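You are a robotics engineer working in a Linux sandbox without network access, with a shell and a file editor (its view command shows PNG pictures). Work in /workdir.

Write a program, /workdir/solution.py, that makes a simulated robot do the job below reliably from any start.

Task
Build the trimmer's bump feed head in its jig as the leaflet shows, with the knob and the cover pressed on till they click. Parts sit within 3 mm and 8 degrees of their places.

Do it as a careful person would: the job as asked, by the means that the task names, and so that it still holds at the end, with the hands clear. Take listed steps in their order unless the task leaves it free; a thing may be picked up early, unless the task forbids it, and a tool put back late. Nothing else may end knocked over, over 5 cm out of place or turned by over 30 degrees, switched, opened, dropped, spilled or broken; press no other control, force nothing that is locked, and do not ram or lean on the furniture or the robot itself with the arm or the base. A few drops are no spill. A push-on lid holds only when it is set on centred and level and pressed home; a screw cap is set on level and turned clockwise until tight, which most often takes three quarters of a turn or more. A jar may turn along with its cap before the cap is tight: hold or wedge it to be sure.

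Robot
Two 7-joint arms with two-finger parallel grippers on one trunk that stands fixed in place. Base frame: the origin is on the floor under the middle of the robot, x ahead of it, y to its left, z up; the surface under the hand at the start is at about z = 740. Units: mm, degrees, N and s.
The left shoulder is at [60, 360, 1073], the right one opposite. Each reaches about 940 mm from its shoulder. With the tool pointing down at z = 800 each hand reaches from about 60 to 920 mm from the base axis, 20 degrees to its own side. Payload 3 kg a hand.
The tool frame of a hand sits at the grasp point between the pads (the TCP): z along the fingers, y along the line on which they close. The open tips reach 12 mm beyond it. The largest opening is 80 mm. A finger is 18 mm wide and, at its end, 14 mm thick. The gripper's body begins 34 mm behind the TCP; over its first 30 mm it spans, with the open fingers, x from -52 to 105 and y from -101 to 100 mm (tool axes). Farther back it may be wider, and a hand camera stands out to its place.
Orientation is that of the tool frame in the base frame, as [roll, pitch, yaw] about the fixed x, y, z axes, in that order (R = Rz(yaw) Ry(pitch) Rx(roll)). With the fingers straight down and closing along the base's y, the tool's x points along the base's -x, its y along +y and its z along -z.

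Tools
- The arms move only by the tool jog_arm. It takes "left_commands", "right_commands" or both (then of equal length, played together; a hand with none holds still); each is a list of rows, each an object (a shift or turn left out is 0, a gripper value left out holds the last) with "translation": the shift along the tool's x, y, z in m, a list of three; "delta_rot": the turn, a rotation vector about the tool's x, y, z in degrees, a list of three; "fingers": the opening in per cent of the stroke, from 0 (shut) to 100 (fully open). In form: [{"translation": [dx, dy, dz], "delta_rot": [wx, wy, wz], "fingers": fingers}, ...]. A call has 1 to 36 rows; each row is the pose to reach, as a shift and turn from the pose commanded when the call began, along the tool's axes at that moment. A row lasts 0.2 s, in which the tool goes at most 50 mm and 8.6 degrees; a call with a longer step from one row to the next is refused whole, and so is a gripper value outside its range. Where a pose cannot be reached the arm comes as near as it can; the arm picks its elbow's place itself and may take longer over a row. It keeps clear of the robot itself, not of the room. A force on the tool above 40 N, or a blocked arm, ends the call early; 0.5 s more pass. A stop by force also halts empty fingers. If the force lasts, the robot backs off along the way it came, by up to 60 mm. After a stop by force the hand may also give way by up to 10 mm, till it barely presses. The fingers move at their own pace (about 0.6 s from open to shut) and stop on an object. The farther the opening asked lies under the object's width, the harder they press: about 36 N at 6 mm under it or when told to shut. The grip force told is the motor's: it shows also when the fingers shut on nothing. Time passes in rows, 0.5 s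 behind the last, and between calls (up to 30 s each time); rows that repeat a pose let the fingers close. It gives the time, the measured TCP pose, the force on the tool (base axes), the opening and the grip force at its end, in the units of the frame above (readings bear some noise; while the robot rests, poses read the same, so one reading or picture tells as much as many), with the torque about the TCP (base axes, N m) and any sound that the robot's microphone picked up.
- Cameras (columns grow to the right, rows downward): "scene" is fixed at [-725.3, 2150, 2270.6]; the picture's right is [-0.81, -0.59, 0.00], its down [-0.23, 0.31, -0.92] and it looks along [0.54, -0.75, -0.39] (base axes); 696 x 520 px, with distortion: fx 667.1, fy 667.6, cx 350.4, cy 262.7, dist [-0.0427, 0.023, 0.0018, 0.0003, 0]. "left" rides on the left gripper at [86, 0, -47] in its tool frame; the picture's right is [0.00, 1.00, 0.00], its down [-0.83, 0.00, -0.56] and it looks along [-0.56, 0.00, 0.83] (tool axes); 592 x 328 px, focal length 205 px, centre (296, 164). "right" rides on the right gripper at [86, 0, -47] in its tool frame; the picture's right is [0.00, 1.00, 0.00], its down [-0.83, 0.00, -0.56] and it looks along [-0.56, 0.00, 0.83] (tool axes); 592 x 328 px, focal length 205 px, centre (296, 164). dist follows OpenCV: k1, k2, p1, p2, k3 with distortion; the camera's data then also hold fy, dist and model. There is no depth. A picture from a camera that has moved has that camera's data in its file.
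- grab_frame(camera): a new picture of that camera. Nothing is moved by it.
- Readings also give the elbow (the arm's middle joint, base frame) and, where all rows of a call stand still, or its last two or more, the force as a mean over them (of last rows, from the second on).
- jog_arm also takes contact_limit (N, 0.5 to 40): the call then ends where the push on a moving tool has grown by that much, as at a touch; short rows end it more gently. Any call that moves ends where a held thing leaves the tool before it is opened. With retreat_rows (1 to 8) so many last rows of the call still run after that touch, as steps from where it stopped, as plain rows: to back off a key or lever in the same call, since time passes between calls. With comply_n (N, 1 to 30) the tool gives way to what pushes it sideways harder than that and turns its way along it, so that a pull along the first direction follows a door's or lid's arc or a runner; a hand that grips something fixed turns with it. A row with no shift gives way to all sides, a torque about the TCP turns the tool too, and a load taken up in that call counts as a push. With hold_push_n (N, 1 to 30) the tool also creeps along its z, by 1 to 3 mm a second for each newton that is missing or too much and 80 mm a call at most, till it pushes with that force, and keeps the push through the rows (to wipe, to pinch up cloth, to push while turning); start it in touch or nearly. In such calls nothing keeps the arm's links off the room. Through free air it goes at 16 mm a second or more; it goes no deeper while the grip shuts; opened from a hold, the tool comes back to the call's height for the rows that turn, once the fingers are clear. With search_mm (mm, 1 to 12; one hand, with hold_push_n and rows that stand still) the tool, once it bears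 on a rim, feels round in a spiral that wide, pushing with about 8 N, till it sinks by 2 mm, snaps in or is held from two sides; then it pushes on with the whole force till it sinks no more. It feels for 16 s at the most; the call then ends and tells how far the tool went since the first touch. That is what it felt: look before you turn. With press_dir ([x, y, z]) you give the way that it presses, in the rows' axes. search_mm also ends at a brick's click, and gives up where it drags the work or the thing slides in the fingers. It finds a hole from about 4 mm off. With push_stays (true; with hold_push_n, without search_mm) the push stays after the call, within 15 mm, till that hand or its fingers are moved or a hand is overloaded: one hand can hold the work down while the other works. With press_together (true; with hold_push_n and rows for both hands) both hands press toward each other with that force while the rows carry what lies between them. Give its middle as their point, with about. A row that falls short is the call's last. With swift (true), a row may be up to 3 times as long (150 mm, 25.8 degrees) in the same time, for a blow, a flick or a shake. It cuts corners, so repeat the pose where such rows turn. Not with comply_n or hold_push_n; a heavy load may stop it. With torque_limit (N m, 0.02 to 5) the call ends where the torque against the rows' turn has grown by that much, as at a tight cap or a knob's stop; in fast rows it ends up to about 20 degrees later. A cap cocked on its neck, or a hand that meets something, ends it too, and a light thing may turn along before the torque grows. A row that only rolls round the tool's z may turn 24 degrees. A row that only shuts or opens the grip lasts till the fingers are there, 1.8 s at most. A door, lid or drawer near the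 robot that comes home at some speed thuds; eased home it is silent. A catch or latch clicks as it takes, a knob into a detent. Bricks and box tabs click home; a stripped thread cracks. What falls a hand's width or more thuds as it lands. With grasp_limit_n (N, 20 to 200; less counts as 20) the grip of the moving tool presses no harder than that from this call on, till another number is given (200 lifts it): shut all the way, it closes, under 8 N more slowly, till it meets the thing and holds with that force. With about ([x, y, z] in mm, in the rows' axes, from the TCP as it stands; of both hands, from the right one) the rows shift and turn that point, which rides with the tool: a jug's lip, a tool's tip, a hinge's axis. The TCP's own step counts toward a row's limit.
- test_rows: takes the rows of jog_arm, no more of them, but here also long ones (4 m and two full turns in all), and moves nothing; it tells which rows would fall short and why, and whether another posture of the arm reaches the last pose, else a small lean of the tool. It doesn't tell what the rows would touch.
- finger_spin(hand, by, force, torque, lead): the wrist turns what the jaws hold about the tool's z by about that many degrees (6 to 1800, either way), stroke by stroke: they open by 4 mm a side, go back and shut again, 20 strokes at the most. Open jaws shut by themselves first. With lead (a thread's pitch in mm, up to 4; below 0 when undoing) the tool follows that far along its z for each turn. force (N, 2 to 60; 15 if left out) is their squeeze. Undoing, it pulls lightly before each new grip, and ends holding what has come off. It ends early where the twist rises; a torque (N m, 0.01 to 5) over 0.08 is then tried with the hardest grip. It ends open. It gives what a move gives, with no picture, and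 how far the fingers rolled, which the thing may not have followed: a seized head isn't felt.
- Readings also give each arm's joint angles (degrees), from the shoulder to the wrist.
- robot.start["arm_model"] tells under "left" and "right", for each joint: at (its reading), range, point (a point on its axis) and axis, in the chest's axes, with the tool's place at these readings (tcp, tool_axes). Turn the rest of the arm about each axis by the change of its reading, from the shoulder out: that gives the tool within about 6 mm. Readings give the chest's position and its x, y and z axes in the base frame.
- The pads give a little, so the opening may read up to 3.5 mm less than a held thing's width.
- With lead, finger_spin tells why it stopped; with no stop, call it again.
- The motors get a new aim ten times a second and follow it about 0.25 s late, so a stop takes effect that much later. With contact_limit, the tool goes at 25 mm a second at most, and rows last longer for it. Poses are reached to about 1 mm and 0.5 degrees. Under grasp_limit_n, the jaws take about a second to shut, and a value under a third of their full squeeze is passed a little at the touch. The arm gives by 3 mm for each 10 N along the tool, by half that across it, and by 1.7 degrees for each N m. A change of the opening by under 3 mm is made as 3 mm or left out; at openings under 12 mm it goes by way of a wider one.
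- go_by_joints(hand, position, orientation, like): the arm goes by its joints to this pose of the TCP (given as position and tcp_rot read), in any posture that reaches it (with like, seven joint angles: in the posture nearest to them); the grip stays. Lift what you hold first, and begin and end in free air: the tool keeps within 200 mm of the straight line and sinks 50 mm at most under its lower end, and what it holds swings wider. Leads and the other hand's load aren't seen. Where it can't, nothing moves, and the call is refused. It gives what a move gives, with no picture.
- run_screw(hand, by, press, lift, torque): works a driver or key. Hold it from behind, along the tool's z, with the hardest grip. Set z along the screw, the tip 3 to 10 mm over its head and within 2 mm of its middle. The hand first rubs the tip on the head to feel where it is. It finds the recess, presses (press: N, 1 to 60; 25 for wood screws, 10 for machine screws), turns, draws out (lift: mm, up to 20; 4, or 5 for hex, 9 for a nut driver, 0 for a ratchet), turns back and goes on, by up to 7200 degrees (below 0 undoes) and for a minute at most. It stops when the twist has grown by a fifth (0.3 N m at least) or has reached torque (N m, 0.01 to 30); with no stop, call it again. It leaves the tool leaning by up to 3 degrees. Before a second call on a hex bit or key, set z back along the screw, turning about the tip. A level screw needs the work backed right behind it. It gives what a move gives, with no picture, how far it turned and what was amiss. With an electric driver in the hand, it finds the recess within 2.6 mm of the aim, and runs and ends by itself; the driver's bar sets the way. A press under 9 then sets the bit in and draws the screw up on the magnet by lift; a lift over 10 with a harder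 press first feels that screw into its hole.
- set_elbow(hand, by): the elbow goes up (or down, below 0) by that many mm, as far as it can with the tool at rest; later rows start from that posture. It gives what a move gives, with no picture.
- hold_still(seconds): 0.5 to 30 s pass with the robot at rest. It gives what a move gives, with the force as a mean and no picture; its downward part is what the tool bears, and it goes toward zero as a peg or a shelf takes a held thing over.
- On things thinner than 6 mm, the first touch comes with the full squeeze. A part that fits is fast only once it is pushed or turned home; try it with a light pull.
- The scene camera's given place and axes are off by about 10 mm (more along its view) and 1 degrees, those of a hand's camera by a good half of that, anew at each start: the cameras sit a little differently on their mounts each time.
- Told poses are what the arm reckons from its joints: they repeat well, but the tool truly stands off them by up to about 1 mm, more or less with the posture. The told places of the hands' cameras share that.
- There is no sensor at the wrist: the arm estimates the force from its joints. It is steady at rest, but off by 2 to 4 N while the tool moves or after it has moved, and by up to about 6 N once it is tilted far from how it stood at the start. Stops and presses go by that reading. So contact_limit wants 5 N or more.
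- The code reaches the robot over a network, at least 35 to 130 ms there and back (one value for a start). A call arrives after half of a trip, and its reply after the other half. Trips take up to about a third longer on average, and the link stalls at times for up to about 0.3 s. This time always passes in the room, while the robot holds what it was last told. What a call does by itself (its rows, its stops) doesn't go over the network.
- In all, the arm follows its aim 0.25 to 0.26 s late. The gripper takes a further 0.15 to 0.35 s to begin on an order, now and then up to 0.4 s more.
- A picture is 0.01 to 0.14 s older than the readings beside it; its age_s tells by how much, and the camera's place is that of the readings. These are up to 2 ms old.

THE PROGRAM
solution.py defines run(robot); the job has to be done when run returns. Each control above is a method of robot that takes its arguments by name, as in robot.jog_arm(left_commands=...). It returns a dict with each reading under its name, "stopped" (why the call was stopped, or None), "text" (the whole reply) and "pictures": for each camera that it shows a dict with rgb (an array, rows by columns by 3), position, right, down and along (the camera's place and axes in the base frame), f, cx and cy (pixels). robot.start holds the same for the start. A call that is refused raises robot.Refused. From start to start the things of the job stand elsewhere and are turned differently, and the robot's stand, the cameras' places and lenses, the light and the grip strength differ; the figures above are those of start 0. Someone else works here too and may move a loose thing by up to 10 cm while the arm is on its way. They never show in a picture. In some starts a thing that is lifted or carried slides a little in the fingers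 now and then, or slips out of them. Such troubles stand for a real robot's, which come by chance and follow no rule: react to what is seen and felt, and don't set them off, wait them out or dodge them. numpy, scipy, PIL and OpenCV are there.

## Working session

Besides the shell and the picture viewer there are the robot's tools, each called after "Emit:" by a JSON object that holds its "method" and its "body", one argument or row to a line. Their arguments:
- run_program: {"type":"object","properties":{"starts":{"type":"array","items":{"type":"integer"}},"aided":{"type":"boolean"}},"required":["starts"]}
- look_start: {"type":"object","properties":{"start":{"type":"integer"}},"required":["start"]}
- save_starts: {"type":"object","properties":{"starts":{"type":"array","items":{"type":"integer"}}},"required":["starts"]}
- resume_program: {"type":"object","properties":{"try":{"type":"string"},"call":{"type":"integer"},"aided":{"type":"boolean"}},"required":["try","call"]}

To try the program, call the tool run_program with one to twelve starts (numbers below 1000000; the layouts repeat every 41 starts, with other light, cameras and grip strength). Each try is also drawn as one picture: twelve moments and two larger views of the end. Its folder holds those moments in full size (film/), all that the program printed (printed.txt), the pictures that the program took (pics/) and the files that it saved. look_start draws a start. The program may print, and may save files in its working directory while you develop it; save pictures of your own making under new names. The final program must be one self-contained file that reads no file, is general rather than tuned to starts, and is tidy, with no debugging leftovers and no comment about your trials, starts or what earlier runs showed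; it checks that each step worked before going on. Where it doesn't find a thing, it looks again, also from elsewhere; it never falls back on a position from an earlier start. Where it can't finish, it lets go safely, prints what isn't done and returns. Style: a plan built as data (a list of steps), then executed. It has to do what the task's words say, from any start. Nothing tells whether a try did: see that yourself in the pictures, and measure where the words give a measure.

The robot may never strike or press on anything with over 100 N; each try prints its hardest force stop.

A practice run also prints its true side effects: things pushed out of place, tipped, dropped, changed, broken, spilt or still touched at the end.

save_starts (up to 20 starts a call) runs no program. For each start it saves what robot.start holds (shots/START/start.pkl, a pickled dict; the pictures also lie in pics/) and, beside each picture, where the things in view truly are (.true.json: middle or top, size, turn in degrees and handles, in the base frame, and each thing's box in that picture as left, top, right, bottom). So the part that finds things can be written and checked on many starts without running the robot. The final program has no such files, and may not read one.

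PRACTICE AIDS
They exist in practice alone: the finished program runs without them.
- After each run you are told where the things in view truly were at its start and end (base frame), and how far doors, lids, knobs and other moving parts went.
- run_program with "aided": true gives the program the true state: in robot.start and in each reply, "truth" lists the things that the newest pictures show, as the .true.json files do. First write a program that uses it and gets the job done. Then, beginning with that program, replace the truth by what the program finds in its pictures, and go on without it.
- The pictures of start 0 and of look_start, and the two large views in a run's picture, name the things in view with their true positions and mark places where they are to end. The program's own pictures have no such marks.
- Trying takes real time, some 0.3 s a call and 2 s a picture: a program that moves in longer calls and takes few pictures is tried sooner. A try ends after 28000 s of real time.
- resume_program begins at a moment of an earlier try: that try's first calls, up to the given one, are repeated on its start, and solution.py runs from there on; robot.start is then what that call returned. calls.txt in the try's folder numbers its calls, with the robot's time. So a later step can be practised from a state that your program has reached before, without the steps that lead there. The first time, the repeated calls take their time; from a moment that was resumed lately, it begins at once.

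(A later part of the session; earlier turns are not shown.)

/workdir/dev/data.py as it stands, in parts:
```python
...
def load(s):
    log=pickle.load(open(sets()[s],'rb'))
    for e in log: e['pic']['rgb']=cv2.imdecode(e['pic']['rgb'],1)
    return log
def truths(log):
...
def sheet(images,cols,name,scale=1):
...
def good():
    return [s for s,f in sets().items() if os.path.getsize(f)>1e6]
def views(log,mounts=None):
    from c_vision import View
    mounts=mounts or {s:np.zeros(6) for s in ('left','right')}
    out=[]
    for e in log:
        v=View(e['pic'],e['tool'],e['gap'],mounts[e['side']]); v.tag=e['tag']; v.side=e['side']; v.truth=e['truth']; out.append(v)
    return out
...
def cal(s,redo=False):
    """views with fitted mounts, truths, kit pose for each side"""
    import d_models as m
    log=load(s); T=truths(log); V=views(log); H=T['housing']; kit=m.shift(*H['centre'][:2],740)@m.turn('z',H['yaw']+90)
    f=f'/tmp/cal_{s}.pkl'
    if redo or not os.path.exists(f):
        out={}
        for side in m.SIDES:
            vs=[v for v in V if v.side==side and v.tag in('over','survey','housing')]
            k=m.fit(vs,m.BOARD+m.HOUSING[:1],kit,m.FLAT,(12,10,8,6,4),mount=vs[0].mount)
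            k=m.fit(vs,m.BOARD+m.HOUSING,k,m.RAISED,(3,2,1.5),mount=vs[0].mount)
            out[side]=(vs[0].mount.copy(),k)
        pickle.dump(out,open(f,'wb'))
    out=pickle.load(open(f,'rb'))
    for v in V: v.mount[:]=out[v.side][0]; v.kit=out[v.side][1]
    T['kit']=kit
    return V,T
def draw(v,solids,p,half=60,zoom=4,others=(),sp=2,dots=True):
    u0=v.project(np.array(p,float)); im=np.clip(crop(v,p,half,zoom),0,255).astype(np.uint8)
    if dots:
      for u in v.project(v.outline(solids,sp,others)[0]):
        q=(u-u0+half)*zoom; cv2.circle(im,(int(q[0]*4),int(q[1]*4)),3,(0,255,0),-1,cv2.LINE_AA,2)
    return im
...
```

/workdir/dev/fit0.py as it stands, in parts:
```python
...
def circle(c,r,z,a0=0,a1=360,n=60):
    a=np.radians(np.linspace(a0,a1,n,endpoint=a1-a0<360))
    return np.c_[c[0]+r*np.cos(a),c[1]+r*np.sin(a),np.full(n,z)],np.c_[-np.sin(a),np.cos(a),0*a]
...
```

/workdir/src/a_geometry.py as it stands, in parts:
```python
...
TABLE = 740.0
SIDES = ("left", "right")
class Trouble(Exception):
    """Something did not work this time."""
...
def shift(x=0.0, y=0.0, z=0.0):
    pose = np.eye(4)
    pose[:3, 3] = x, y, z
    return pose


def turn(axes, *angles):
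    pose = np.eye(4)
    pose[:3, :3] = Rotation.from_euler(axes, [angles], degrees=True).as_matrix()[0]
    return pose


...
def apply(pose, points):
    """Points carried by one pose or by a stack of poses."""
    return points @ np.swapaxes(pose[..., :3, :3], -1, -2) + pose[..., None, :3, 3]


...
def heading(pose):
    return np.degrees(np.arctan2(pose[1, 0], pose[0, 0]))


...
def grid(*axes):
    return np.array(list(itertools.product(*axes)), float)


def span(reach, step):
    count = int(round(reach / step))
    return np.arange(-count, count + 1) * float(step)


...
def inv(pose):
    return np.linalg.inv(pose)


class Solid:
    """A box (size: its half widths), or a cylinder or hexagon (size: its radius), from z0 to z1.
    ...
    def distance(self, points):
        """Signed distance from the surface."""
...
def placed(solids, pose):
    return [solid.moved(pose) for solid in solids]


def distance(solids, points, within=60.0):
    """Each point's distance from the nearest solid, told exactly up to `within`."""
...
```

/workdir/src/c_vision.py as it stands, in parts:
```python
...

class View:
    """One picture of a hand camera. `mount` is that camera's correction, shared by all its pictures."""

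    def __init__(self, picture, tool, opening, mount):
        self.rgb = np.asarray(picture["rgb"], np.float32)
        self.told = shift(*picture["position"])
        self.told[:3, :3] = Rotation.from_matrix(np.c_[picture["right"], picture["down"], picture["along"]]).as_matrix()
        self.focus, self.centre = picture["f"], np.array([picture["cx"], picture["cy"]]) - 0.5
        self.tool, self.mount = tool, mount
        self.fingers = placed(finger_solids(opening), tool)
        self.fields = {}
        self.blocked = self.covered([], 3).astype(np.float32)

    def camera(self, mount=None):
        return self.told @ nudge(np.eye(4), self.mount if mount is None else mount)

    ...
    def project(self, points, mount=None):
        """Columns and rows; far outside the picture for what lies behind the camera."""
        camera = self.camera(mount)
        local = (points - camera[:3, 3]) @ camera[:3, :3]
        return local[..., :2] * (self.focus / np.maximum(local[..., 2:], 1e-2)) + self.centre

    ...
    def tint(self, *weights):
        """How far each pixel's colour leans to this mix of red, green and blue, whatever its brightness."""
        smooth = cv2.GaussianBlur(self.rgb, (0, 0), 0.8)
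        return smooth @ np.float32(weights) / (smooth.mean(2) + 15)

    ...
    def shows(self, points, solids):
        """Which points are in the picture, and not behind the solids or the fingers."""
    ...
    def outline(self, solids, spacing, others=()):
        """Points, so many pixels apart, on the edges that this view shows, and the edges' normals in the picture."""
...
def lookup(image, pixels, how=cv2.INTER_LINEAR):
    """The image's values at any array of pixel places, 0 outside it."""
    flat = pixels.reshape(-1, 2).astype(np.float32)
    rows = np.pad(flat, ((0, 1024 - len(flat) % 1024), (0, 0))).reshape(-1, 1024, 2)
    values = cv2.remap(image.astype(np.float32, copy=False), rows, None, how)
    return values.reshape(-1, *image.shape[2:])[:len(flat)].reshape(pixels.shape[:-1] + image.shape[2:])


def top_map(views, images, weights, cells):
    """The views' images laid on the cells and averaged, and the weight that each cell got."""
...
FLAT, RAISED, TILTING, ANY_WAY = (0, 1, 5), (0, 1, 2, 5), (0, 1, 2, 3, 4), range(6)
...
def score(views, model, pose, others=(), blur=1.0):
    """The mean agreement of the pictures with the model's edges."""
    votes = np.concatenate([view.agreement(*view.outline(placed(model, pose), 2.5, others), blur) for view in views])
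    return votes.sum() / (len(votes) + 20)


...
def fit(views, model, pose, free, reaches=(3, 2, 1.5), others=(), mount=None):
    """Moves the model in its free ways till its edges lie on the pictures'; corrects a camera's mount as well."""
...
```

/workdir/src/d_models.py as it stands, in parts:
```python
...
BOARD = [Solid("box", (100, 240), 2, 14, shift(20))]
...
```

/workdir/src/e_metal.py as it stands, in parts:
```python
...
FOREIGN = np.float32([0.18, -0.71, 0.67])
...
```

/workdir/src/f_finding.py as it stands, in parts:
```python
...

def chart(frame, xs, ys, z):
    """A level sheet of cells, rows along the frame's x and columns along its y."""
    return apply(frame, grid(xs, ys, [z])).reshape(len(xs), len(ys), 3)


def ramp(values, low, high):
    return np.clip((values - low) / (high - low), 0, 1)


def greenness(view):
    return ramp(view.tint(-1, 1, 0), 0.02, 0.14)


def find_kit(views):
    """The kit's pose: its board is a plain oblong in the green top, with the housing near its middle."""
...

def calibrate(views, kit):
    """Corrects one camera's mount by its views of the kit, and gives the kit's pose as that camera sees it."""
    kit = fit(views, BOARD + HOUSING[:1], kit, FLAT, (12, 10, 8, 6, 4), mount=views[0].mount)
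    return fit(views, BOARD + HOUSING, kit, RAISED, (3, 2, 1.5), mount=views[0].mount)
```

```bash
cd /workdir && cat >> src/d_models.py <<'E'

# The leaflet is a tent card; its frame has its origin at the middle of its front foot.
SHEET = turn("y", 27)
LEAFLET = [Solid("box", (2, 212), 0, 299, SHEET @ shift(1)), Solid("box", (2, 212), 0, 273, shift(193) @ turn("y", -12.5)),
           Solid("box", (25, 205), 0, 190, shift(135))]
E
cat >> src/f_finding.py <<'E'


def find_leaflet(views, kit):
    """The leaflet's pose: where a sheet behind the board is white just inside its edges and not outside."""
    whites = [ramp(view.tint(*FOREIGN), 0.05, 0.09) * ramp(view.rgb.min(2), 70, 110) for view in views]

    def border(inset):
        foot = grid([0], span(200, 10), [inset]) if inset > 0 else grid([inset], span(200, 10), [0]) @ SHEET[:3, :3]
        return apply(SHEET, np.vstack([foot, grid([0], (inset - 210, 210 - inset), np.arange(15, 290, 15))]))

    pose = kit @ shift(190)
    for reach, step in (((70, 60, 12), 6), ((8, 8, 2), 2)):
        poses = np.array([pose @ shift(x, y) @ turn("z", yaw)
                          for x, y, yaw in grid(span(reach[0], step), span(reach[1], step), span(reach[2], step / 3))])
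        inner, outer = (top_map(views, whites, [1 - view.blocked for view in views], apply(poses, border(inset)))
                        for inset in (step + 1, -step - 1))
        weights = np.minimum(inner[1], outer[1])
        match = ((inner[0] - outer[0]) * weights).sum(1) / (weights.sum(1) + 20)
        pose = poses[match.argmax()]
    print('leaflet', round(match.max(), 2))  # DEV
    if match.max() < 0.2:
        raise Trouble("the leaflet is not in sight")
    return pose
E
cat > dev/t_find2.py <<'E'
from data import *
from f_finding import *
for s in sorted(good()):
    log=load(s); T=truths(log); V=views(log)
    t0=time.time(); ov=[v for v in V if v.tag=='over']
    k=find_kit(ov); t0=time.time()
    L=T['leaflet']; lp=shift(*L['centre'][:2],740)@turn('z',L['yaw']+90)@shift(-96.5)
    e=inv(lp)@find_leaflet(ov,k); dt=time.time()-t0
    V,T=cal(s); vs=[v for v in V if v.tag in('over','survey','housing')]
    e2=inv(lp)@find_leaflet(vs,vs[0].kit)
    print(s,e[:2,3],round(heading(e),1),round(dt,1),'cal',e2[:2,3],round(heading(e2),1))
E
cd dev && python3 t_find2.py | grep -v ^kit | paste - - -
```

```text
leaflet 0.59	leaflet 0.76	123 [-1.9 -0. ] -0.2 0.3 cal [4.6 1.4] -0.3
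leaflet 0.48	leaflet 0.58	124 [-4.4  5.8] 0.0 0.3 cal [0.3 2.2] -0.3
leaflet 0.32	leaflet 0.76	125 [ 7.6 -5.6] 3.4 0.3 cal [ 4.4 -1. ] -0.7
leaflet 0.61	leaflet 0.62	127 [ 3.9 -7.7] -0.5 0.3 cal [ 1.5 -1. ] -0.4
leaflet 0.38	leaflet 0.53	128 [ 3.5 -2.7] 0.3 0.3 cal [ 4.2 -0.2] -0.3
leaflet 0.49	leaflet 0.66	130 [-2.2  2.9] -0.0 0.3 cal [5.3 1.7] -0.6
leaflet 0.49	leaflet 0.47	131 [-3.1 -0.1] -0.4 0.3 cal [ 5.  -2.4] -0.1
leaflet 0.42	leaflet 0.61	132 [-6.1  5.6] -1.5 0.3 cal [4.6 2.7] -0.6
leaflet 0.59	leaflet 0.8	133 [1.2 7.9] -0.7 0.3 cal [ 3.1 -0.7] -0.0
leaflet 0.35	leaflet 0.51	134 [14.6  4.8] -0.2 0.3 cal [5.1 0.3] -0.3
leaflet 0.4	leaflet 0.7	135 [-7.5  2.1] 0.6 0.3 cal [4.7 0.9] -0.3
leaflet 0.34	leaflet 0.73	138 [-10.4   9. ] -0.3 0.3 cal [ 2.9 -0. ] -0.3
leaflet 0.48	leaflet 0.71	141 [14.9  0.9] 0.1 0.3 cal [5.4 0.9] 0.1
leaflet 0.54	leaflet 0.71	142 [-4.5  2.1] -0.2 0.3 cal [ 5.1 -2.8] 0.6
leaflet 0.26	leaflet 0.4	143 [ 1.8 -3.2] -0.3 0.3 cal [1.2 1.6] -0.3
leaflet 0.56	leaflet 0.75	144 [0.2 4.9] -0.8 0.3 cal [ 5.  -1.4] 0.6
leaflet 0.55	leaflet 0.64	148 [-1.9 -1.6] 0.8 0.3 cal [ 0.9 -0.2] -0.0
leaflet 0.34	leaflet 0.51	151 [-1.7  3.9] -0.5 0.3 cal [4.  2.1] -0.6
leaflet 0.45	leaflet 0.76	153 [8.8 0.9] -0.4 0.3 cal [ 4.7 -0.1] 0.2
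leaflet 0.61	leaflet 0.73	156 [0.2 6.1] 0.6 0.3 cal [ 5.6 -2.2] -0.1
leaflet 0.35	leaflet 0.55	157 [ 1.5 -2.6] -0.7 0.3 cal [ 1.7 -0.7] -0.0
leaflet 0.37	leaflet 0.7	161 [ 4.2 -4.5] 0.6 0.3 cal [ 5.  -0.5] 0.3
```

```bash
cd /workdir/dev && cat > /tmp/v2.py <<'E'
import sys; sys.path.insert(0,'/workdir/dev')
from data import *
from f_finding import *
ims=[]
for s in (123,130,141):
    V,T=cal(s); vs=[v for v in V if v.tag in('over','survey','housing')]
    lp=find_leaflet(vs,vs[0].kit)
    cand=sorted(V,key=lambda v:-len(v.outline(placed(LEAFLET[:1],lp),3)[0]))[:2]
    for v in cand:
        im=cv2.resize(v.rgb,None,fx=1.5,fy=1.5).astype(np.uint8)
        for u in v.project(v.outline(placed(LEAFLET[:2],lp),4)[0]): cv2.circle(im,(int((u[0]+.5)*1.5),int((u[1]+.5)*1.5)),1,(255,0,0),-1)
        ims.append(im)
sheet(ims,2,'a')
E
python3 /tmp/v2.py
```

```text
leaflet 0.76
leaflet 0.66
leaflet 0.71
```

View /workdir/pics/a.png

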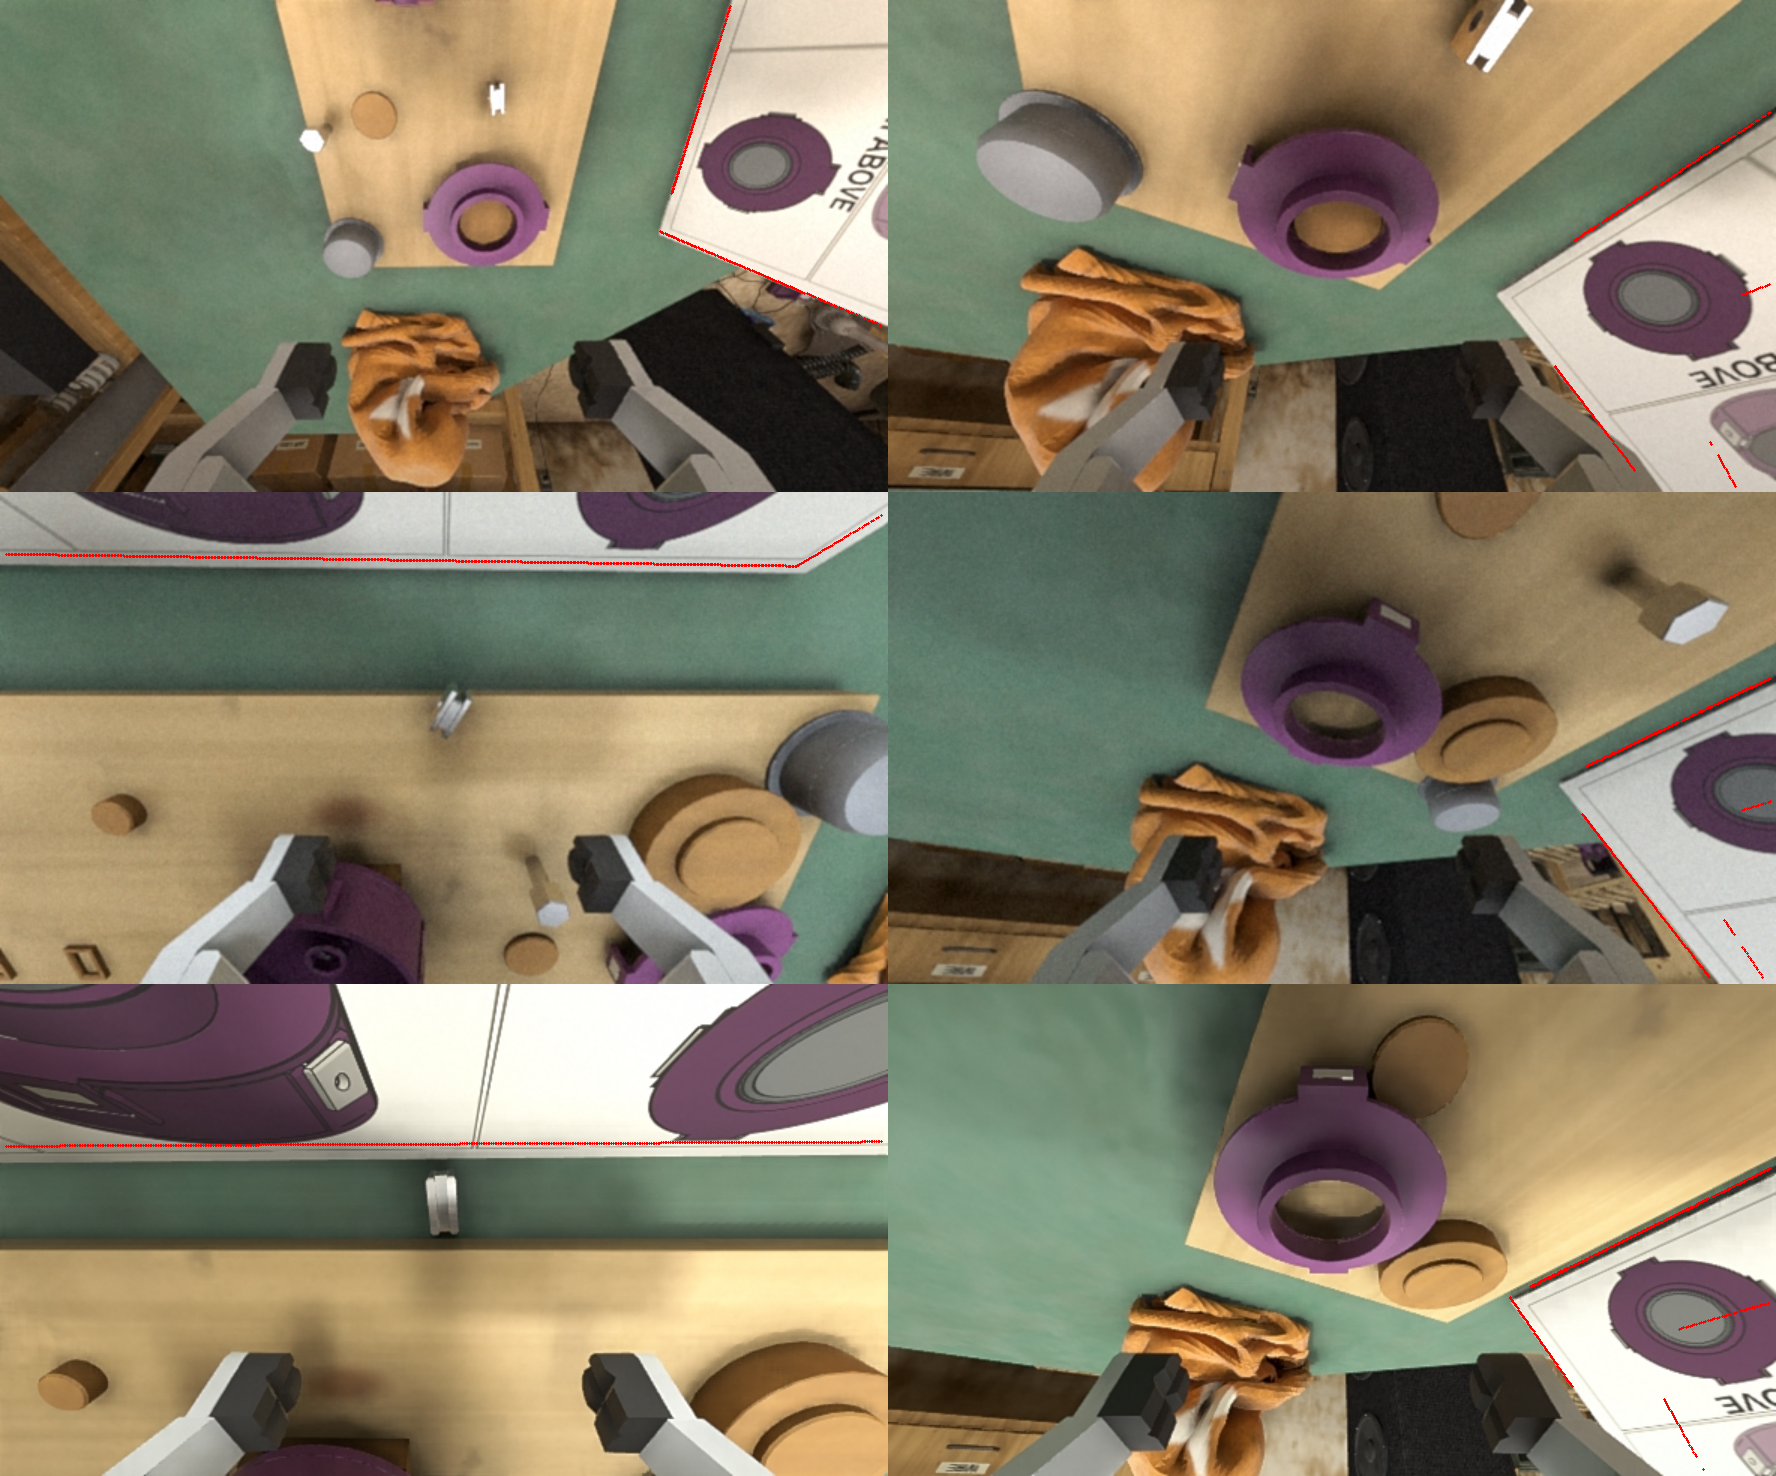

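```bash
cd /workdir && python3 - <<'E'
p='src/f_finding.py'; t=open(p).read()
t=t.replace('''        raise Trouble("the leaflet is not in sight")
    return pose''','''        raise Trouble("the leaflet is not in sight")
    return fit(views, LEAFLET[:1], pose @ shift(-3), FLAT, (5, 3))''')
open(p,'w').write(t)
p='src/d_models.py'; t=open(p).read()
t=t.replace('''Solid("box", (2, 212), 0, 299, SHEET @ shift(1))''','''Solid("box", (0.6, 210), 0, 297, SHEET @ shift(0.6))''')
open(p,'w').write(t)
E
cd dev && python3 t_find2.py | grep -v ^kit | paste - - -
```

```text
leaflet 0.59	leaflet 0.76	123 [-2.6  0.6] -0.2 0.3 cal [4.8 1.1] -0.7
leaflet 0.48	leaflet 0.58	124 [2.1 2.1] 1.1 0.3 cal [ 4.7 -0.3] 0.6
leaflet 0.32	leaflet 0.76	125 [ 9.1 -4.3] 2.8 0.3 cal [6.2 0.1] -0.7
leaflet 0.61	leaflet 0.62	127 [ 4.  -6.4] -0.3 0.3 cal [1.5 0.3] -0.2
leaflet 0.38	leaflet 0.53	128 [ 3.2 -0.4] 0.1 0.3 cal [ 4.7 -0.2] 0.0
leaflet 0.49	leaflet 0.66	130 [3.9 0.3] -1.1 0.3 cal [6.1 1.6] -0.7
leaflet 0.49	leaflet 0.47	131 [-4.2  0. ] -0.4 0.3 cal [ 6.2 -0.6] -0.7
leaflet 0.42	leaflet 0.61	132 [-5.8  5.6] -1.0 0.3 cal [4.3 3.5] -0.9
leaflet 0.59	leaflet 0.8	133 [2.5 5.8] -0.7 0.3 cal [ 3.7 -0.9] 0.4
leaflet 0.35	leaflet 0.51	134 [10.7  1.1] 1.4 0.3 cal [5.4 0.2] -0.4
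leaflet 0.4	leaflet 0.7	135 [-7.6  1.4] 0.7 0.3 cal [4.7 0.7] -0.3
leaflet 0.34	leaflet 0.73	138 [-12.6  12.6] -3.1 0.3 cal [4.7 0.5] -0.4
leaflet 0.48	leaflet 0.71	141 [14.7  0.8] 0.4 0.3 cal [4.7 0.5] 0.1
leaflet 0.54	leaflet 0.71	142 [-2.7  2.1] -0.4 0.3 cal [ 5.9 -2.9] 0.7
leaflet 0.26	leaflet 0.4	143 [-1.4 -4.1] -0.4 0.3 cal [ 0.7 -0. ] -0.2
leaflet 0.56	leaflet 0.75	144 [2.2 0.8] 0.0 0.3 cal [ 5.5 -2.2] 1.0
leaflet 0.55	leaflet 0.64	148 [-1.1 -2.1] 0.7 0.3 cal [3.7 0. ] -0.3
leaflet 0.34	leaflet 0.51	151 [-2.2  5.3] -0.2 0.3 cal [5.1 1.6] -0.9
leaflet 0.45	leaflet 0.76	153 [9.5 0.7] 0.1 0.3 cal [ 7.2 -0.7] 0.0
leaflet 0.61	leaflet 0.73	156 [2.1 7.1] 0.5 0.3 cal [ 6.1 -2. ] 0.6
leaflet 0.35	leaflet 0.55	157 [ 1.8 -8.1] -0.0 0.3 cal [ 1.2 -1.2] -0.2
leaflet 0.37	leaflet 0.7	161 [ 2.4 -5. ] 0.7 0.3 cal [ 6.1 -2. ] 0.4
```

```bash
cd /workdir/dev && cat > /tmp/v3.py <<'E'
import sys; sys.path.insert(0,'/workdir/dev')
from data import *
from f_finding import *
for s in sorted(good())[:14]:
    V,T=cal(s); L=T['leaflet']; lp=shift(*L['centre'][:2],740)@turn('z',L['yaw']+90)@shift(-L['size'][1]/2)
    best=[]
    for lean in np.arange(24,34,1.):
      for w in (206,208,210,212):
        m=[Solid("box",(0.6,w),0,297,turn('y',lean)@shift(0.6))]
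        best.append((round(score(V,m,lp,blur=1.5),2),lean,w))
    print(s,L['size'],L['foot_top_z'],sorted(best)[::-1][:4])
E
python3 /tmp/v3.py | sed 's/np.float64//g'
```

```text
123 [420.0, 193.0, 265.0] [740.0, 1005.0] [((0.36), (29.0), 212), ((0.36), (28.0), 212), ((0.34), (27.0), 212), ((0.33), (30.0), 212)]
124 [420.0, 193.0, 265.0] [740.0, 1005.0] [((0.36), (27.0), 212), ((0.36), (26.0), 212), ((0.35), (28.0), 212), ((0.34), (25.0), 212)]
125 [420.0, 193.0, 265.0] [740.0, 1005.0] [((0.31), (27.0), 210), ((0.31), (26.0), 210), ((0.3), (29.0), 212), ((0.3), (28.0), 210)]
127 [420.0, 193.0, 265.0] [740.0, 1005.0] [((0.34), (29.0), 212), ((0.33), (28.0), 212), ((0.32), (28.0), 210), ((0.32), (27.0), 212)]
128 [420.0, 193.0, 265.0] [740.0, 1005.0] [((0.36), (29.0), 210), ((0.35), (28.0), 210), ((0.35), (27.0), 210), ((0.35), (26.0), 210)]
130 [420.0, 193.0, 265.0] [740.0, 1005.0] [((0.37), (28.0), 210), ((0.37), (27.0), 210), ((0.34), (29.0), 210), ((0.34), (26.0), 210)]
131 [420.0, 193.0, 265.0] [740.0, 1005.0] [((0.3), (29.0), 212), ((0.3), (28.0), 212), ((0.28), (30.0), 212), ((0.28), (28.0), 210)]
132 [420.0, 193.0, 265.0] [740.0, 1005.0] [((0.33), (28.0), 212), ((0.32), (29.0), 212), ((0.31), (28.0), 210), ((0.31), (27.0), 212)]
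133 [420.0, 193.0, 265.0] [740.0, 1005.0] [((0.37), (28.0), 210), ((0.37), (27.0), 210), ((0.36), (26.0), 210), ((0.34), (26.0), 208)]
134 [420.0, 193.0, 265.0] [740.0, 1005.0] [((0.32), (29.0), 212), ((0.31), (28.0), 212), ((0.31), (28.0), 210), ((0.3), (27.0), 210)]
135 [420.0, 193.0, 265.0] [740.0, 1005.0] [((0.36), (29.0), 212), ((0.36), (28.0), 210), ((0.35), (30.0), 212), ((0.35), (27.0), 210)]
138 [420.0, 193.0, 265.0] [740.0, 1005.0] [((0.35), (28.0), 210), ((0.34), (27.0), 210), ((0.32), (29.0), 210), ((0.32), (26.0), 210)]
141 [420.0, 193.0, 265.0] [740.0, 1005.0] [((0.42), (28.0), 210), ((0.41), (27.0), 210), ((0.4), (26.0), 210), ((0.39), (30.0), 212)]
142 [420.0, 193.0, 265.0] [740.0, 1005.0] [((0.36), (29.0), 212), ((0.36), (28.0), 212), ((0.35), (27.0), 212), ((0.34), (30.0), 212)]
```

```bash
cd /workdir/dev && cat > /tmp/v3.py <<'E'
import sys; sys.path.insert(0,'/workdir/dev')
from data import *
from f_finding import *
np.set_printoptions(precision=2)
for s in sorted(good())[:6]:
    V,T=cal(s); L=T['leaflet']; lp=shift(*L['centre'][:2],740)@turn('z',L['yaw']+90)@shift(-L['size'][1]/2)
    vs=[v for v in V if v.tag in('over','survey','housing')]
    whites = [ramp(view.tint(*FOREIGN), 0.05, 0.09) * ramp(view.rgb.min(2), 70, 110) for view in vs]
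    c=chart(lp,span(12,1.5),span(180,10),0)
    m,w=top_map(vs,whites,[1-v.blocked for v in vs],c)
    print(s,(m*w).sum(1)/w.sum(1))
    for sg in (1,-1):
        c=apply(lp@SHEET,grid([0],sg*(210-span(12,1.5)),np.arange(15,290,15))).reshape(17,-1,3)
        m,w=top_map(vs,whites,[1-v.blocked for v in vs],c)
        print('   ',(m*w).sum(1)/w.sum(1))
E
python3 /tmp/v3.py
```

```text
123 [0.   0.   0.   0.   0.   0.   0.   0.   0.   0.02 0.08 0.24 0.44 0.63 0.76 0.84 0.88]
    [0.14 0.15 0.15 0.16 0.17 0.2  0.35 0.61 0.77 0.86 0.92 0.95 0.95 0.94 0.94 0.93 0.9 ]
    [0.02 0.02 0.02 0.02 0.02 0.03 0.07 0.2  0.47 0.72 0.85 0.91 0.94 0.96 0.98 0.99 0.99]
124 [0.11 0.11 0.11 0.12 0.13 0.14 0.17 0.21 0.27 0.36 0.55 0.68 0.74 0.82 0.91 0.96 0.98]
    [0.2  0.2  0.22 0.25 0.29 0.37 0.55 0.76 0.91 0.98 1.   1.   1.   1.   1.   0.99 0.97]
    [0.3  0.32 0.34 0.37 0.4  0.44 0.5  0.61 0.73 0.82 0.89 0.93 0.96 0.98 0.99 0.99 1.  ]
125 [0.01 0.02 0.02 0.02 0.02 0.02 0.02 0.02 0.02 0.03 0.07 0.15 0.28 0.42 0.59 0.78 0.88]
    [0.07 0.07 0.08 0.09 0.1  0.11 0.13 0.19 0.38 0.67 0.83 0.89 0.94 0.96 0.96 0.96 0.97]
    [0.01 0.03 0.04 0.05 0.06 0.09 0.14 0.29 0.59 0.86 0.93 0.96 0.98 0.99 0.99 0.99 0.99]
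127 [0.01 0.01 0.01 0.01 0.01 0.01 0.02 0.09 0.2  0.37 0.45 0.53 0.62 0.71 0.8  0.85 0.86]
    [0.1  0.11 0.13 0.14 0.16 0.21 0.27 0.39 0.59 0.74 0.82 0.87 0.92 0.96 0.97 0.98 0.97]
    [0.22 0.24 0.26 0.3  0.39 0.52 0.7  0.82 0.87 0.91 0.92 0.94 0.96 0.97 0.98 0.98 0.98]
128 [0.01 0.01 0.01 0.01 0.02 0.01 0.01 0.01 0.02 0.06 0.12 0.17 0.27 0.37 0.49 0.6  0.65]
    [0.07 0.07 0.08 0.1  0.12 0.14 0.16 0.18 0.3  0.51 0.64 0.7  0.72 0.72 0.7  0.71 0.73]
    [0.05 0.05 0.05 0.04 0.03 0.04 0.07 0.13 0.29 0.58 0.77 0.84 0.87 0.88 0.88 0.88 0.9 ]
130 [0.01 0.01 0.01 0.01 0.01 0.01 0.01 0.01 0.03 0.08 0.2  0.3  0.44 0.6  0.71 0.81 0.88]
    [0.04 0.04 0.04 0.05 0.06 0.09 0.2  0.39 0.69 0.84 0.88 0.93 0.96 0.97 0.98 0.98 0.97]
    [0.08 0.08 0.09 0.1  0.11 0.13 0.18 0.3  0.54 0.78 0.9  0.96 0.99 1.   1.   1.   1.  ]
```

```bash
cd /workdir && python3 - <<'E'
p='src/f_finding.py'; t=open(p).read()
t=t.replace('''    return fit(views, LEAFLET[:1], pose @ shift(-3), FLAT, (5, 3))''','''    return pose @ shift(-5)  # its foot lies in its own shade''')
t+='''

def find_cloth(views, kit):
    """A solid round each heap of orange cloth beside the board."""
    step, heaps = 4, []
    cells = chart(kit, span(300, step), span(620, step), 40)
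    orange, seen = top_map(views, [ramp(view.tint(1, -1, 0), 0.3, 0.42) for view in views],
                           [1 - view.blocked for view in views], cells)
    beside = distance(placed(BOARD, kit), cells) > 40
    labels, count = ndimage.label(ndimage.binary_opening((orange > 0.55) & (seen > 0.5) & beside, np.ones((5, 5))))
    for label in range(1, count + 1):
        if np.sum(labels == label) * step ** 2 > 6000:
            middle, radius = cv2.minEnclosingCircle(np.float32(cells[labels == label][:, :2]))
            heaps.append(Solid("round", radius + 5, TABLE, TABLE + 130, shift(*middle)))
    return heaps
'''
open(p,'w').write(t)
p='src/d_models.py'; t=open(p).read()
t=t.replace('''Solid("box", (0.6, 210), 0, 297, SHEET @ shift(0.6))''','''Solid("box", (2, 212), 0, 299, SHEET @ shift(1))''')
open(p,'w').write(t)
E
cat > dev/t_find3.py <<'E'
from data import *
from f_finding import *
for s in sorted(good()):
    log=load(s); T=truths(log); V=views(log)
    ov=[v for v in V if v.tag=='over']
    k=find_kit(ov); a=find_cloth(ov,k)
    V,T=cal(s); vs=[v for v in V if v.tag in('over','survey','housing')]
    b=find_cloth(vs,vs[0].kit)
    print(s,[(apply(inv(T['kit']),h.pose[None,:3,3])[0,:2],round(h.size)) for h in a],[(apply(inv(T['kit']),h.pose[None,:3,3])[0,:2],round(h.size)) for h in b])
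print(apply(inv(T['kit']),np.array(T['t-shirt']['corners'])))
E
cd dev && python3 t_find3.py | grep -v ^kit | sed 's/array//g'
```

```text
123 [(([ -27.8, -396.4]), 133)] [(([ -10.6, -452.2]), 181)]
124 [] []
125 [(([ -27.7, -402.2]), 125)] [(([ -18.3, -391.4]), 116)]
127 [(([ -10.9, -401.2]), 90)] []
128 [(([ -18.4, -405.6]), 124)] [(([  -9.9, -385.3]), 114)]
130 [(([ -36. , -396.1]), 121)] [(([  -7.9, -433.5]), 161)]
131 [(([ -67.9, -374.2]), 62), (([ -10.3, -365.9]), 104)] [(([   7.4, -380.9]), 109)]
132 [] [(([ -57.4, -404. ]), 75), (([  12.6, -375.9]), 88)]
133 [(([ -24.7, -348.7]), 99)] [(([ -27.1, -371.9]), 98)]
134 [(([ -15.9, -386.2]), 121)] [(([ -12.4, -430.3]), 154)]
135 [(([ -26. , -379.5]), 93)] [(([ -12.2, -392.4]), 104)]
138 [(([ -21.3, -394.1]), 138)] [(([ -11.3, -417.3]), 145)]
141 [(([ -22.8, -367.3]), 94)] [(([ -15.5, -379.3]), 87)]
142 [(([ -56.2, -343. ]), 75)] [(([ -36.1, -413.6]), 136)]
143 [(([ -18.4, -423.3]), 138)] [(([ -36.1, -416.7]), 148)]
144 [(([ -22.4, -359.2]), 96)] [(([  -8.8, -433.3]), 159)]
148 [(([ -28.9, -406.8]), 117)] [(([ -17.7, -390.9]), 112)]
151 [(([ -14.8, -387. ]), 119)] [(([ -35.3, -390.1]), 108)]
153 [(([ -49.8, -392.6]), 70)] [(([ -20.6, -461.6]), 186)]
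156 [(([ -34.8, -385.9]), 123)] [(([ -32.8, -381.5]), 105)]
157 [(([  -9. , -415.1]), 114)] [(([ -14.2, -409.6]), 123)]
161 [(([ -14.1, -393.4]), 129)] [(([   2.1, -454.1]), 180)]
[[  37. -320.    6.]
 [ -72. -308.    5.]
 [ -46. -476.    2.]
 [  63. -490.    2.]]
```

```bash
cd /workdir/dev && cat > /tmp/v4.py <<'E'
import sys; sys.path.insert(0,'/workdir/dev')
from data import *
from f_finding import *
np.set_printoptions(precision=2)
def med(vs,pts):
    c=np.vstack([lookup(v.rgb,v.project(pts[v.shows(pts,[])])) for v in vs if v.shows(pts,[]).any()]); return np.median(c,0)
for s in sorted(good()):
    V,T=cal(s); k=T['kit']; L=T['leaflet']; lp=shift(*L['centre'][:2],740)@turn('z',L['yaw']+90)@shift(-L['size'][1]/2)
    for side in SIDES:
        vs=[v for v in V if v.tag in('over','survey','housing') and v.side==side]
        wood=med(vs,apply(k,grid(span(80,8)+20,span(220,8),[14]))); green=med(vs,apply(k,grid(np.arange(-140,-90,8),span(220,8),[0])))
        shirt=med(vs,apply(k,grid(span(30,4)-11,span(40,4)-400,[40]))); white=med(vs,apply(lp@SHEET,grid([0],span(200,8),np.arange(10,150,8))))
        f=lambda c:np.log(c[[0,2]]/c[1])
        print(s,side[0],wood.round(),f(wood),'green',f(green)-f(wood),'shirt',f(shirt)-f(wood),'white',f(white)-f(wood),'F',(np.array([wood,green,shirt,white])@FOREIGN/np.array([wood,green,shirt,white]).mean(1)))
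E
python3 /tmp/v4.py
```

```text
123 l [168. 139. 100.] [ 0.19 -0.33] green [-0.34  0.15] shirt [ 0.22 -0.27] white [-0.15  0.26] F [-0.01  0.   -0.07  0.1 ]
123 r [169. 136.  99.] [ 0.21 -0.32] green [-0.35  0.13] shirt [ 0.19 -0.32] white [-0.15  0.24] F [-0.   -0.   -0.09  0.1 ]
124 l [183. 155. 126.] [ 0.17 -0.21] green [-0.38  0.08] shirt [ 0.19 -0.26] white [-0.15  0.2 ] F [ 0.05  0.03 -0.03  0.14]
124 r [181. 159. 140.] [ 0.13 -0.13] green [-0.38  0.08] shirt [ 0.19 -0.26] white [-0.17  0.18] F [ 0.08  0.08 -0.01  0.17]
125 l [183. 155. 112.] [ 0.17 -0.32] green [-0.35  0.13] shirt [ 0.26 -0.3 ] white [-0.16  0.25] F [-0.01 -0.01 -0.07  0.1 ]
125 r [171. 143. 105.] [ 0.18 -0.31] green [-0.35  0.13] shirt [ 0.17 -0.29] white [-0.16  0.24] F [-0.    0.01 -0.09  0.1 ]
127 l [159. 141. 108.] [ 0.12 -0.26] green [-0.41  0.15] shirt [ 0.23 -0.32] white [-0.16  0.25] F [ 0.01  0.03 -0.08  0.13]
127 r [158. 143. 110.] [ 0.09 -0.26] green [-0.37  0.16] shirt [ 0.21 -0.29] white [-0.16  0.26] F [ 0.    0.04 -0.08  0.13]
128 l [189. 159. 114.] [ 0.17 -0.33] green [-0.32  0.16] shirt [ 0.18 -0.3 ] white [-0.14  0.23] F [-0.02  0.01 -0.1   0.08]
128 r [202. 161. 112.] [ 0.23 -0.37] green [-0.39  0.14] shirt [ 0.21 -0.32] white [-0.17  0.27] F [-0.02 -0.02 -0.09  0.09]
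130 l [167. 142. 104.] [ 0.17 -0.3 ] green [-0.4   0.13] shirt [ 0.24 -0.3 ] white [-0.17  0.25] F [-0.   -0.   -0.07  0.1 ]
130 r [158. 134. 102.] [ 0.17 -0.27] green [-0.4   0.13] shirt [ 0.2  -0.25] white [-0.17  0.24] F [ 0.01  0.02 -0.05  0.12]
131 l [142. 113.  82.] [ 0.23 -0.33] green [-0.36  0.15] shirt [ 0.17 -0.31] white [-0.16  0.23] F [-0.    0.01 -0.09  0.09]
131 r [192. 153. 108.] [ 0.23 -0.35] green [-0.37  0.14] shirt [ 0.18 -0.35] white [-0.16  0.24] F [-0.01 -0.01 -0.11  0.09]
132 l [160. 136. 101.] [ 0.16 -0.29] green [-0.36  0.18] shirt [ 0.15 -0.2 ] white [-0.14  0.24] F [ 0.    0.04 -0.06  0.11]
132 r [235. 196. 147.] [ 0.18 -0.29] green [-0.37  0.14] shirt [ 0.22 -0.28] white [-0.16  0.25] F [ 0.01  0.02 -0.06  0.12]
133 l [167. 139. 101.] [ 0.18 -0.32] green [-0.37  0.17] shirt [ 0.24 -0.25] white [-0.15  0.27] F [-0.01  0.02 -0.06  0.11]
133 r [159. 135.  98.] [ 0.16 -0.32] green [-0.4   0.16] shirt [ 0.19 -0.24] white [-0.16  0.27] F [-0.01  0.   -0.07  0.11]
134 l [150. 122.  88.] [ 0.21 -0.33] green [-0.39  0.12] shirt [ 0.2 -0.3] white [-0.17  0.22] F [-0.01 -0.02 -0.08  0.08]
134 r [168. 140. 101.] [ 0.18 -0.33] green [-0.38  0.13] shirt [ 0.19 -0.31] white [-0.16  0.25] F [-0.01 -0.02 -0.1   0.09]
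135 l [172. 151. 117.] [ 0.13 -0.25] green [-0.39  0.13] shirt [ 0.16 -0.27] white [-0.15  0.2 ] F [ 0.02  0.03 -0.07  0.11]
135 r [125. 104.  80.] [ 0.18 -0.26] green [-0.4   0.12] shirt [ 0.17 -0.36] white [-0.16  0.22] F [ 0.02  0.02 -0.09  0.12]
138 l [148. 122.  95.] [ 0.19 -0.25] green [-0.38  0.12] shirt [ 0.24 -0.3 ] white [-0.17  0.22] F [ 0.03  0.03 -0.04  0.12]
138 r [149. 121.  95.] [ 0.21 -0.25] green [-0.39  0.1 ] shirt [ 0.16 -0.32] white [-0.17  0.21] F [ 0.04  0.02 -0.07  0.12]
141 l [179. 154. 114.] [ 0.15 -0.3 ] green [-0.39  0.12] shirt [ 0.17 -0.23] white [-0.15  0.24] F [-0.   -0.01 -0.07  0.11]
141 r [187. 156. 114.] [ 0.18 -0.32] green [-0.38  0.13] shirt [ 0.17 -0.29] white [-0.16  0.24] F [-0.01 -0.01 -0.09  0.1 ]
142 l [172. 140. 106.] [ 0.21 -0.28] green [-0.33  0.14] shirt [ 0.25 -0.3 ] white [-0.16  0.23] F [ 0.02  0.04 -0.05  0.12]
142 r [217. 178. 142.] [ 0.2  -0.23] green [-0.37  0.06] shirt [ 0.21 -0.31] white [-0.16  0.18] F [ 0.04  0.01 -0.05  0.12]
143 l [158. 129.  93.] [ 0.2  -0.33] green [-0.38  0.11] shirt [ 0.26 -0.42] white [-0.15  0.23] F [-0.01 -0.03 -0.11  0.08]
143 r [138. 114.  80.] [ 0.19 -0.35] green [-0.37  0.14] shirt [ 0.24 -0.37] white [-0.16  0.26] F [-0.02 -0.02 -0.1   0.09]
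144 l [171. 137. 103.] [ 0.22 -0.28] green [-0.36  0.12] shirt [ 0.22 -0.27] white [-0.15  0.23] F [ 0.02  0.02 -0.04  0.12]
144 r [178. 148. 116.] [ 0.18 -0.24] green [-0.37  0.1 ] shirt [ 0.23 -0.29] white [-0.15  0.21] F [ 0.03  0.02 -0.04  0.13]
148 l [175. 154. 118.] [ 0.13 -0.26] green [-0.36  0.15] shirt [ 0.21 -0.26] white [-0.15  0.25] F [ 0.01  0.03 -0.06  0.13]
148 r [163. 139. 106.] [ 0.16 -0.27] green [-0.38  0.13] shirt [ 0.18 -0.3 ] white [-0.15  0.24] F [ 0.01  0.02 -0.08  0.12]
151 l [151. 117.  83.] [ 0.25 -0.34] green [-0.4   0.14] shirt [ 0.17 -0.24] white [-0.16  0.21] F [-0.   -0.01 -0.06  0.08]
151 r [172. 148. 109.] [ 0.15 -0.31] green [-0.4   0.13] shirt [ 0.18 -0.32] white [-0.15  0.23] F [-0.01 -0.01 -0.1   0.09]
153 l [197. 163. 122.] [ 0.19 -0.29] green [-0.35  0.16] shirt [ 0.2  -0.25] white [-0.16  0.24] F [ 0.01  0.04 -0.05  0.11]
153 r [186. 160. 124.] [ 0.15 -0.25] green [-0.38  0.11] shirt [ 0.18 -0.3 ] white [-0.17  0.22] F [ 0.02  0.02 -0.07  0.12]
156 l [156. 129.  96.] [ 0.19 -0.3 ] green [-0.39  0.1 ] shirt [ 0.23 -0.32] white [-0.17  0.22] F [ 0.01 -0.01 -0.07  0.1 ]
156 r [170. 143. 112.] [ 0.17 -0.24] green [-0.4  0.1] shirt [ 0.17 -0.28] white [-0.17  0.21] F [ 0.03  0.02 -0.06  0.12]
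157 l [148. 128.  94.] [ 0.14 -0.31] green [-0.4   0.13] shirt [ 0.23 -0.38] white [-0.15  0.24] F [-0.01 -0.01 -0.12  0.1 ]
157 r [176. 151. 112.] [ 0.15 -0.3 ] green [-0.39  0.12] shirt [ 0.21 -0.36] white [-0.16  0.23] F [-0.   -0.01 -0.11  0.09]
161 l [158. 132.  96.] [ 0.18 -0.31] green [-0.37  0.14] shirt [ 0.25 -0.25] white [-0.14  0.24] F [-0.    0.01 -0.05  0.1 ]
161 r [179. 140. 101.] [ 0.25 -0.32] green [-0.38  0.1 ] shirt [ 0.22 -0.34] white [-0.17  0.22] F [ 0.01 -0.02 -0.07  0.09]
```

```bash
cd /workdir && python3 - <<'E'
p='src/c_vision.py'; t=open(p).read()
t=t.replace('''class View:
    """One picture of a hand camera. `mount` is that camera's correction, shared by all its pictures."""

    def __init__(self, picture, tool, opening, mount):
        self.rgb = np.asarray(picture["rgb"], np.float32)
''','''class View:
    """One picture of a hand camera. That camera's pictures share the correction of its mount and colours."""

    def __init__(self, picture, tool, opening, mount, gain=1.0):
        self.rgb = np.asarray(picture["rgb"], np.float32) * np.float32(gain)
''')
open(p,'w').write(t)
p='src/f_finding.py'; t=open(p).read()
t=t.replace('''def calibrate(''','''def balance(views, kit):
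    """The gains that give the board its own colour in one camera's pictures; these get them at once."""
    wood = apply(kit @ BOARD[0].pose, grid(span(80, 8), span(220, 8), [6]))
    colours = np.vstack([lookup(view.rgb, view.project(wood[view.shows(wood, [])])) for view in views])
    gain = WOOD / np.median(colours, 0) if len(colours) > 50 else np.ones(3)
    for view in views:
        view.rgb *= np.float32(gain)
    return gain


def calibrate(''')
t=t.replace('''def chart(''','''WOOD = np.array([168, 140, 103])


def chart(''',1)
t=t.replace("ramp(view.tint(-1, 1, 0), 0.02, 0.14)","ramp(view.tint(-1, 1, 0), -0.03, 0.1)")
open(p,'w').write(t)
p='dev/data.py'; t=open(p).read()
t=t.replace("""    T['kit']=kit
""","""    T['kit']=kit
    import f_finding as ff
    for side in m.SIDES:
        ov=[v for v in V if v.side==side and v.tag=='over']; g=ff.balance(ov,kit)
        for v in V:
            if v.side==side and v.tag!='over': v.rgb*=np.float32(g)
""")
open(p,'w').write(t)
E
cd dev; cat > /tmp/v5.py <<'E'
import sys; sys.path.insert(0,'/workdir/dev')
from data import *
from f_finding import *
ims=[]
for s in (123,124,127,132,153,161):
    V,T=cal(s); k=T['kit']
    for tags in (('over',),('over','survey','housing')):
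      vs=[v for v in V if v.tag in tags]
      for z in (10,40,70,100,130):
        cells=chart(k@shift(0,-400),span(200,4),span(200,4),z)
        o,seen=top_map(vs,[ramp(v.tint(1,0,-1),0.55,0.75) for v in vs],[1-v.blocked for v in vs],cells)
        im=(np.dstack([o,o*(o>0.75),o*(o>0.75)])*255).astype(np.uint8); im[:,73,2]=255; im[0]=100; im[:,0]=100; ims.append(im)
sheet(ims,10,'a',1.7)
E
python3 /tmp/v5.py
```

```text
(no output)
```

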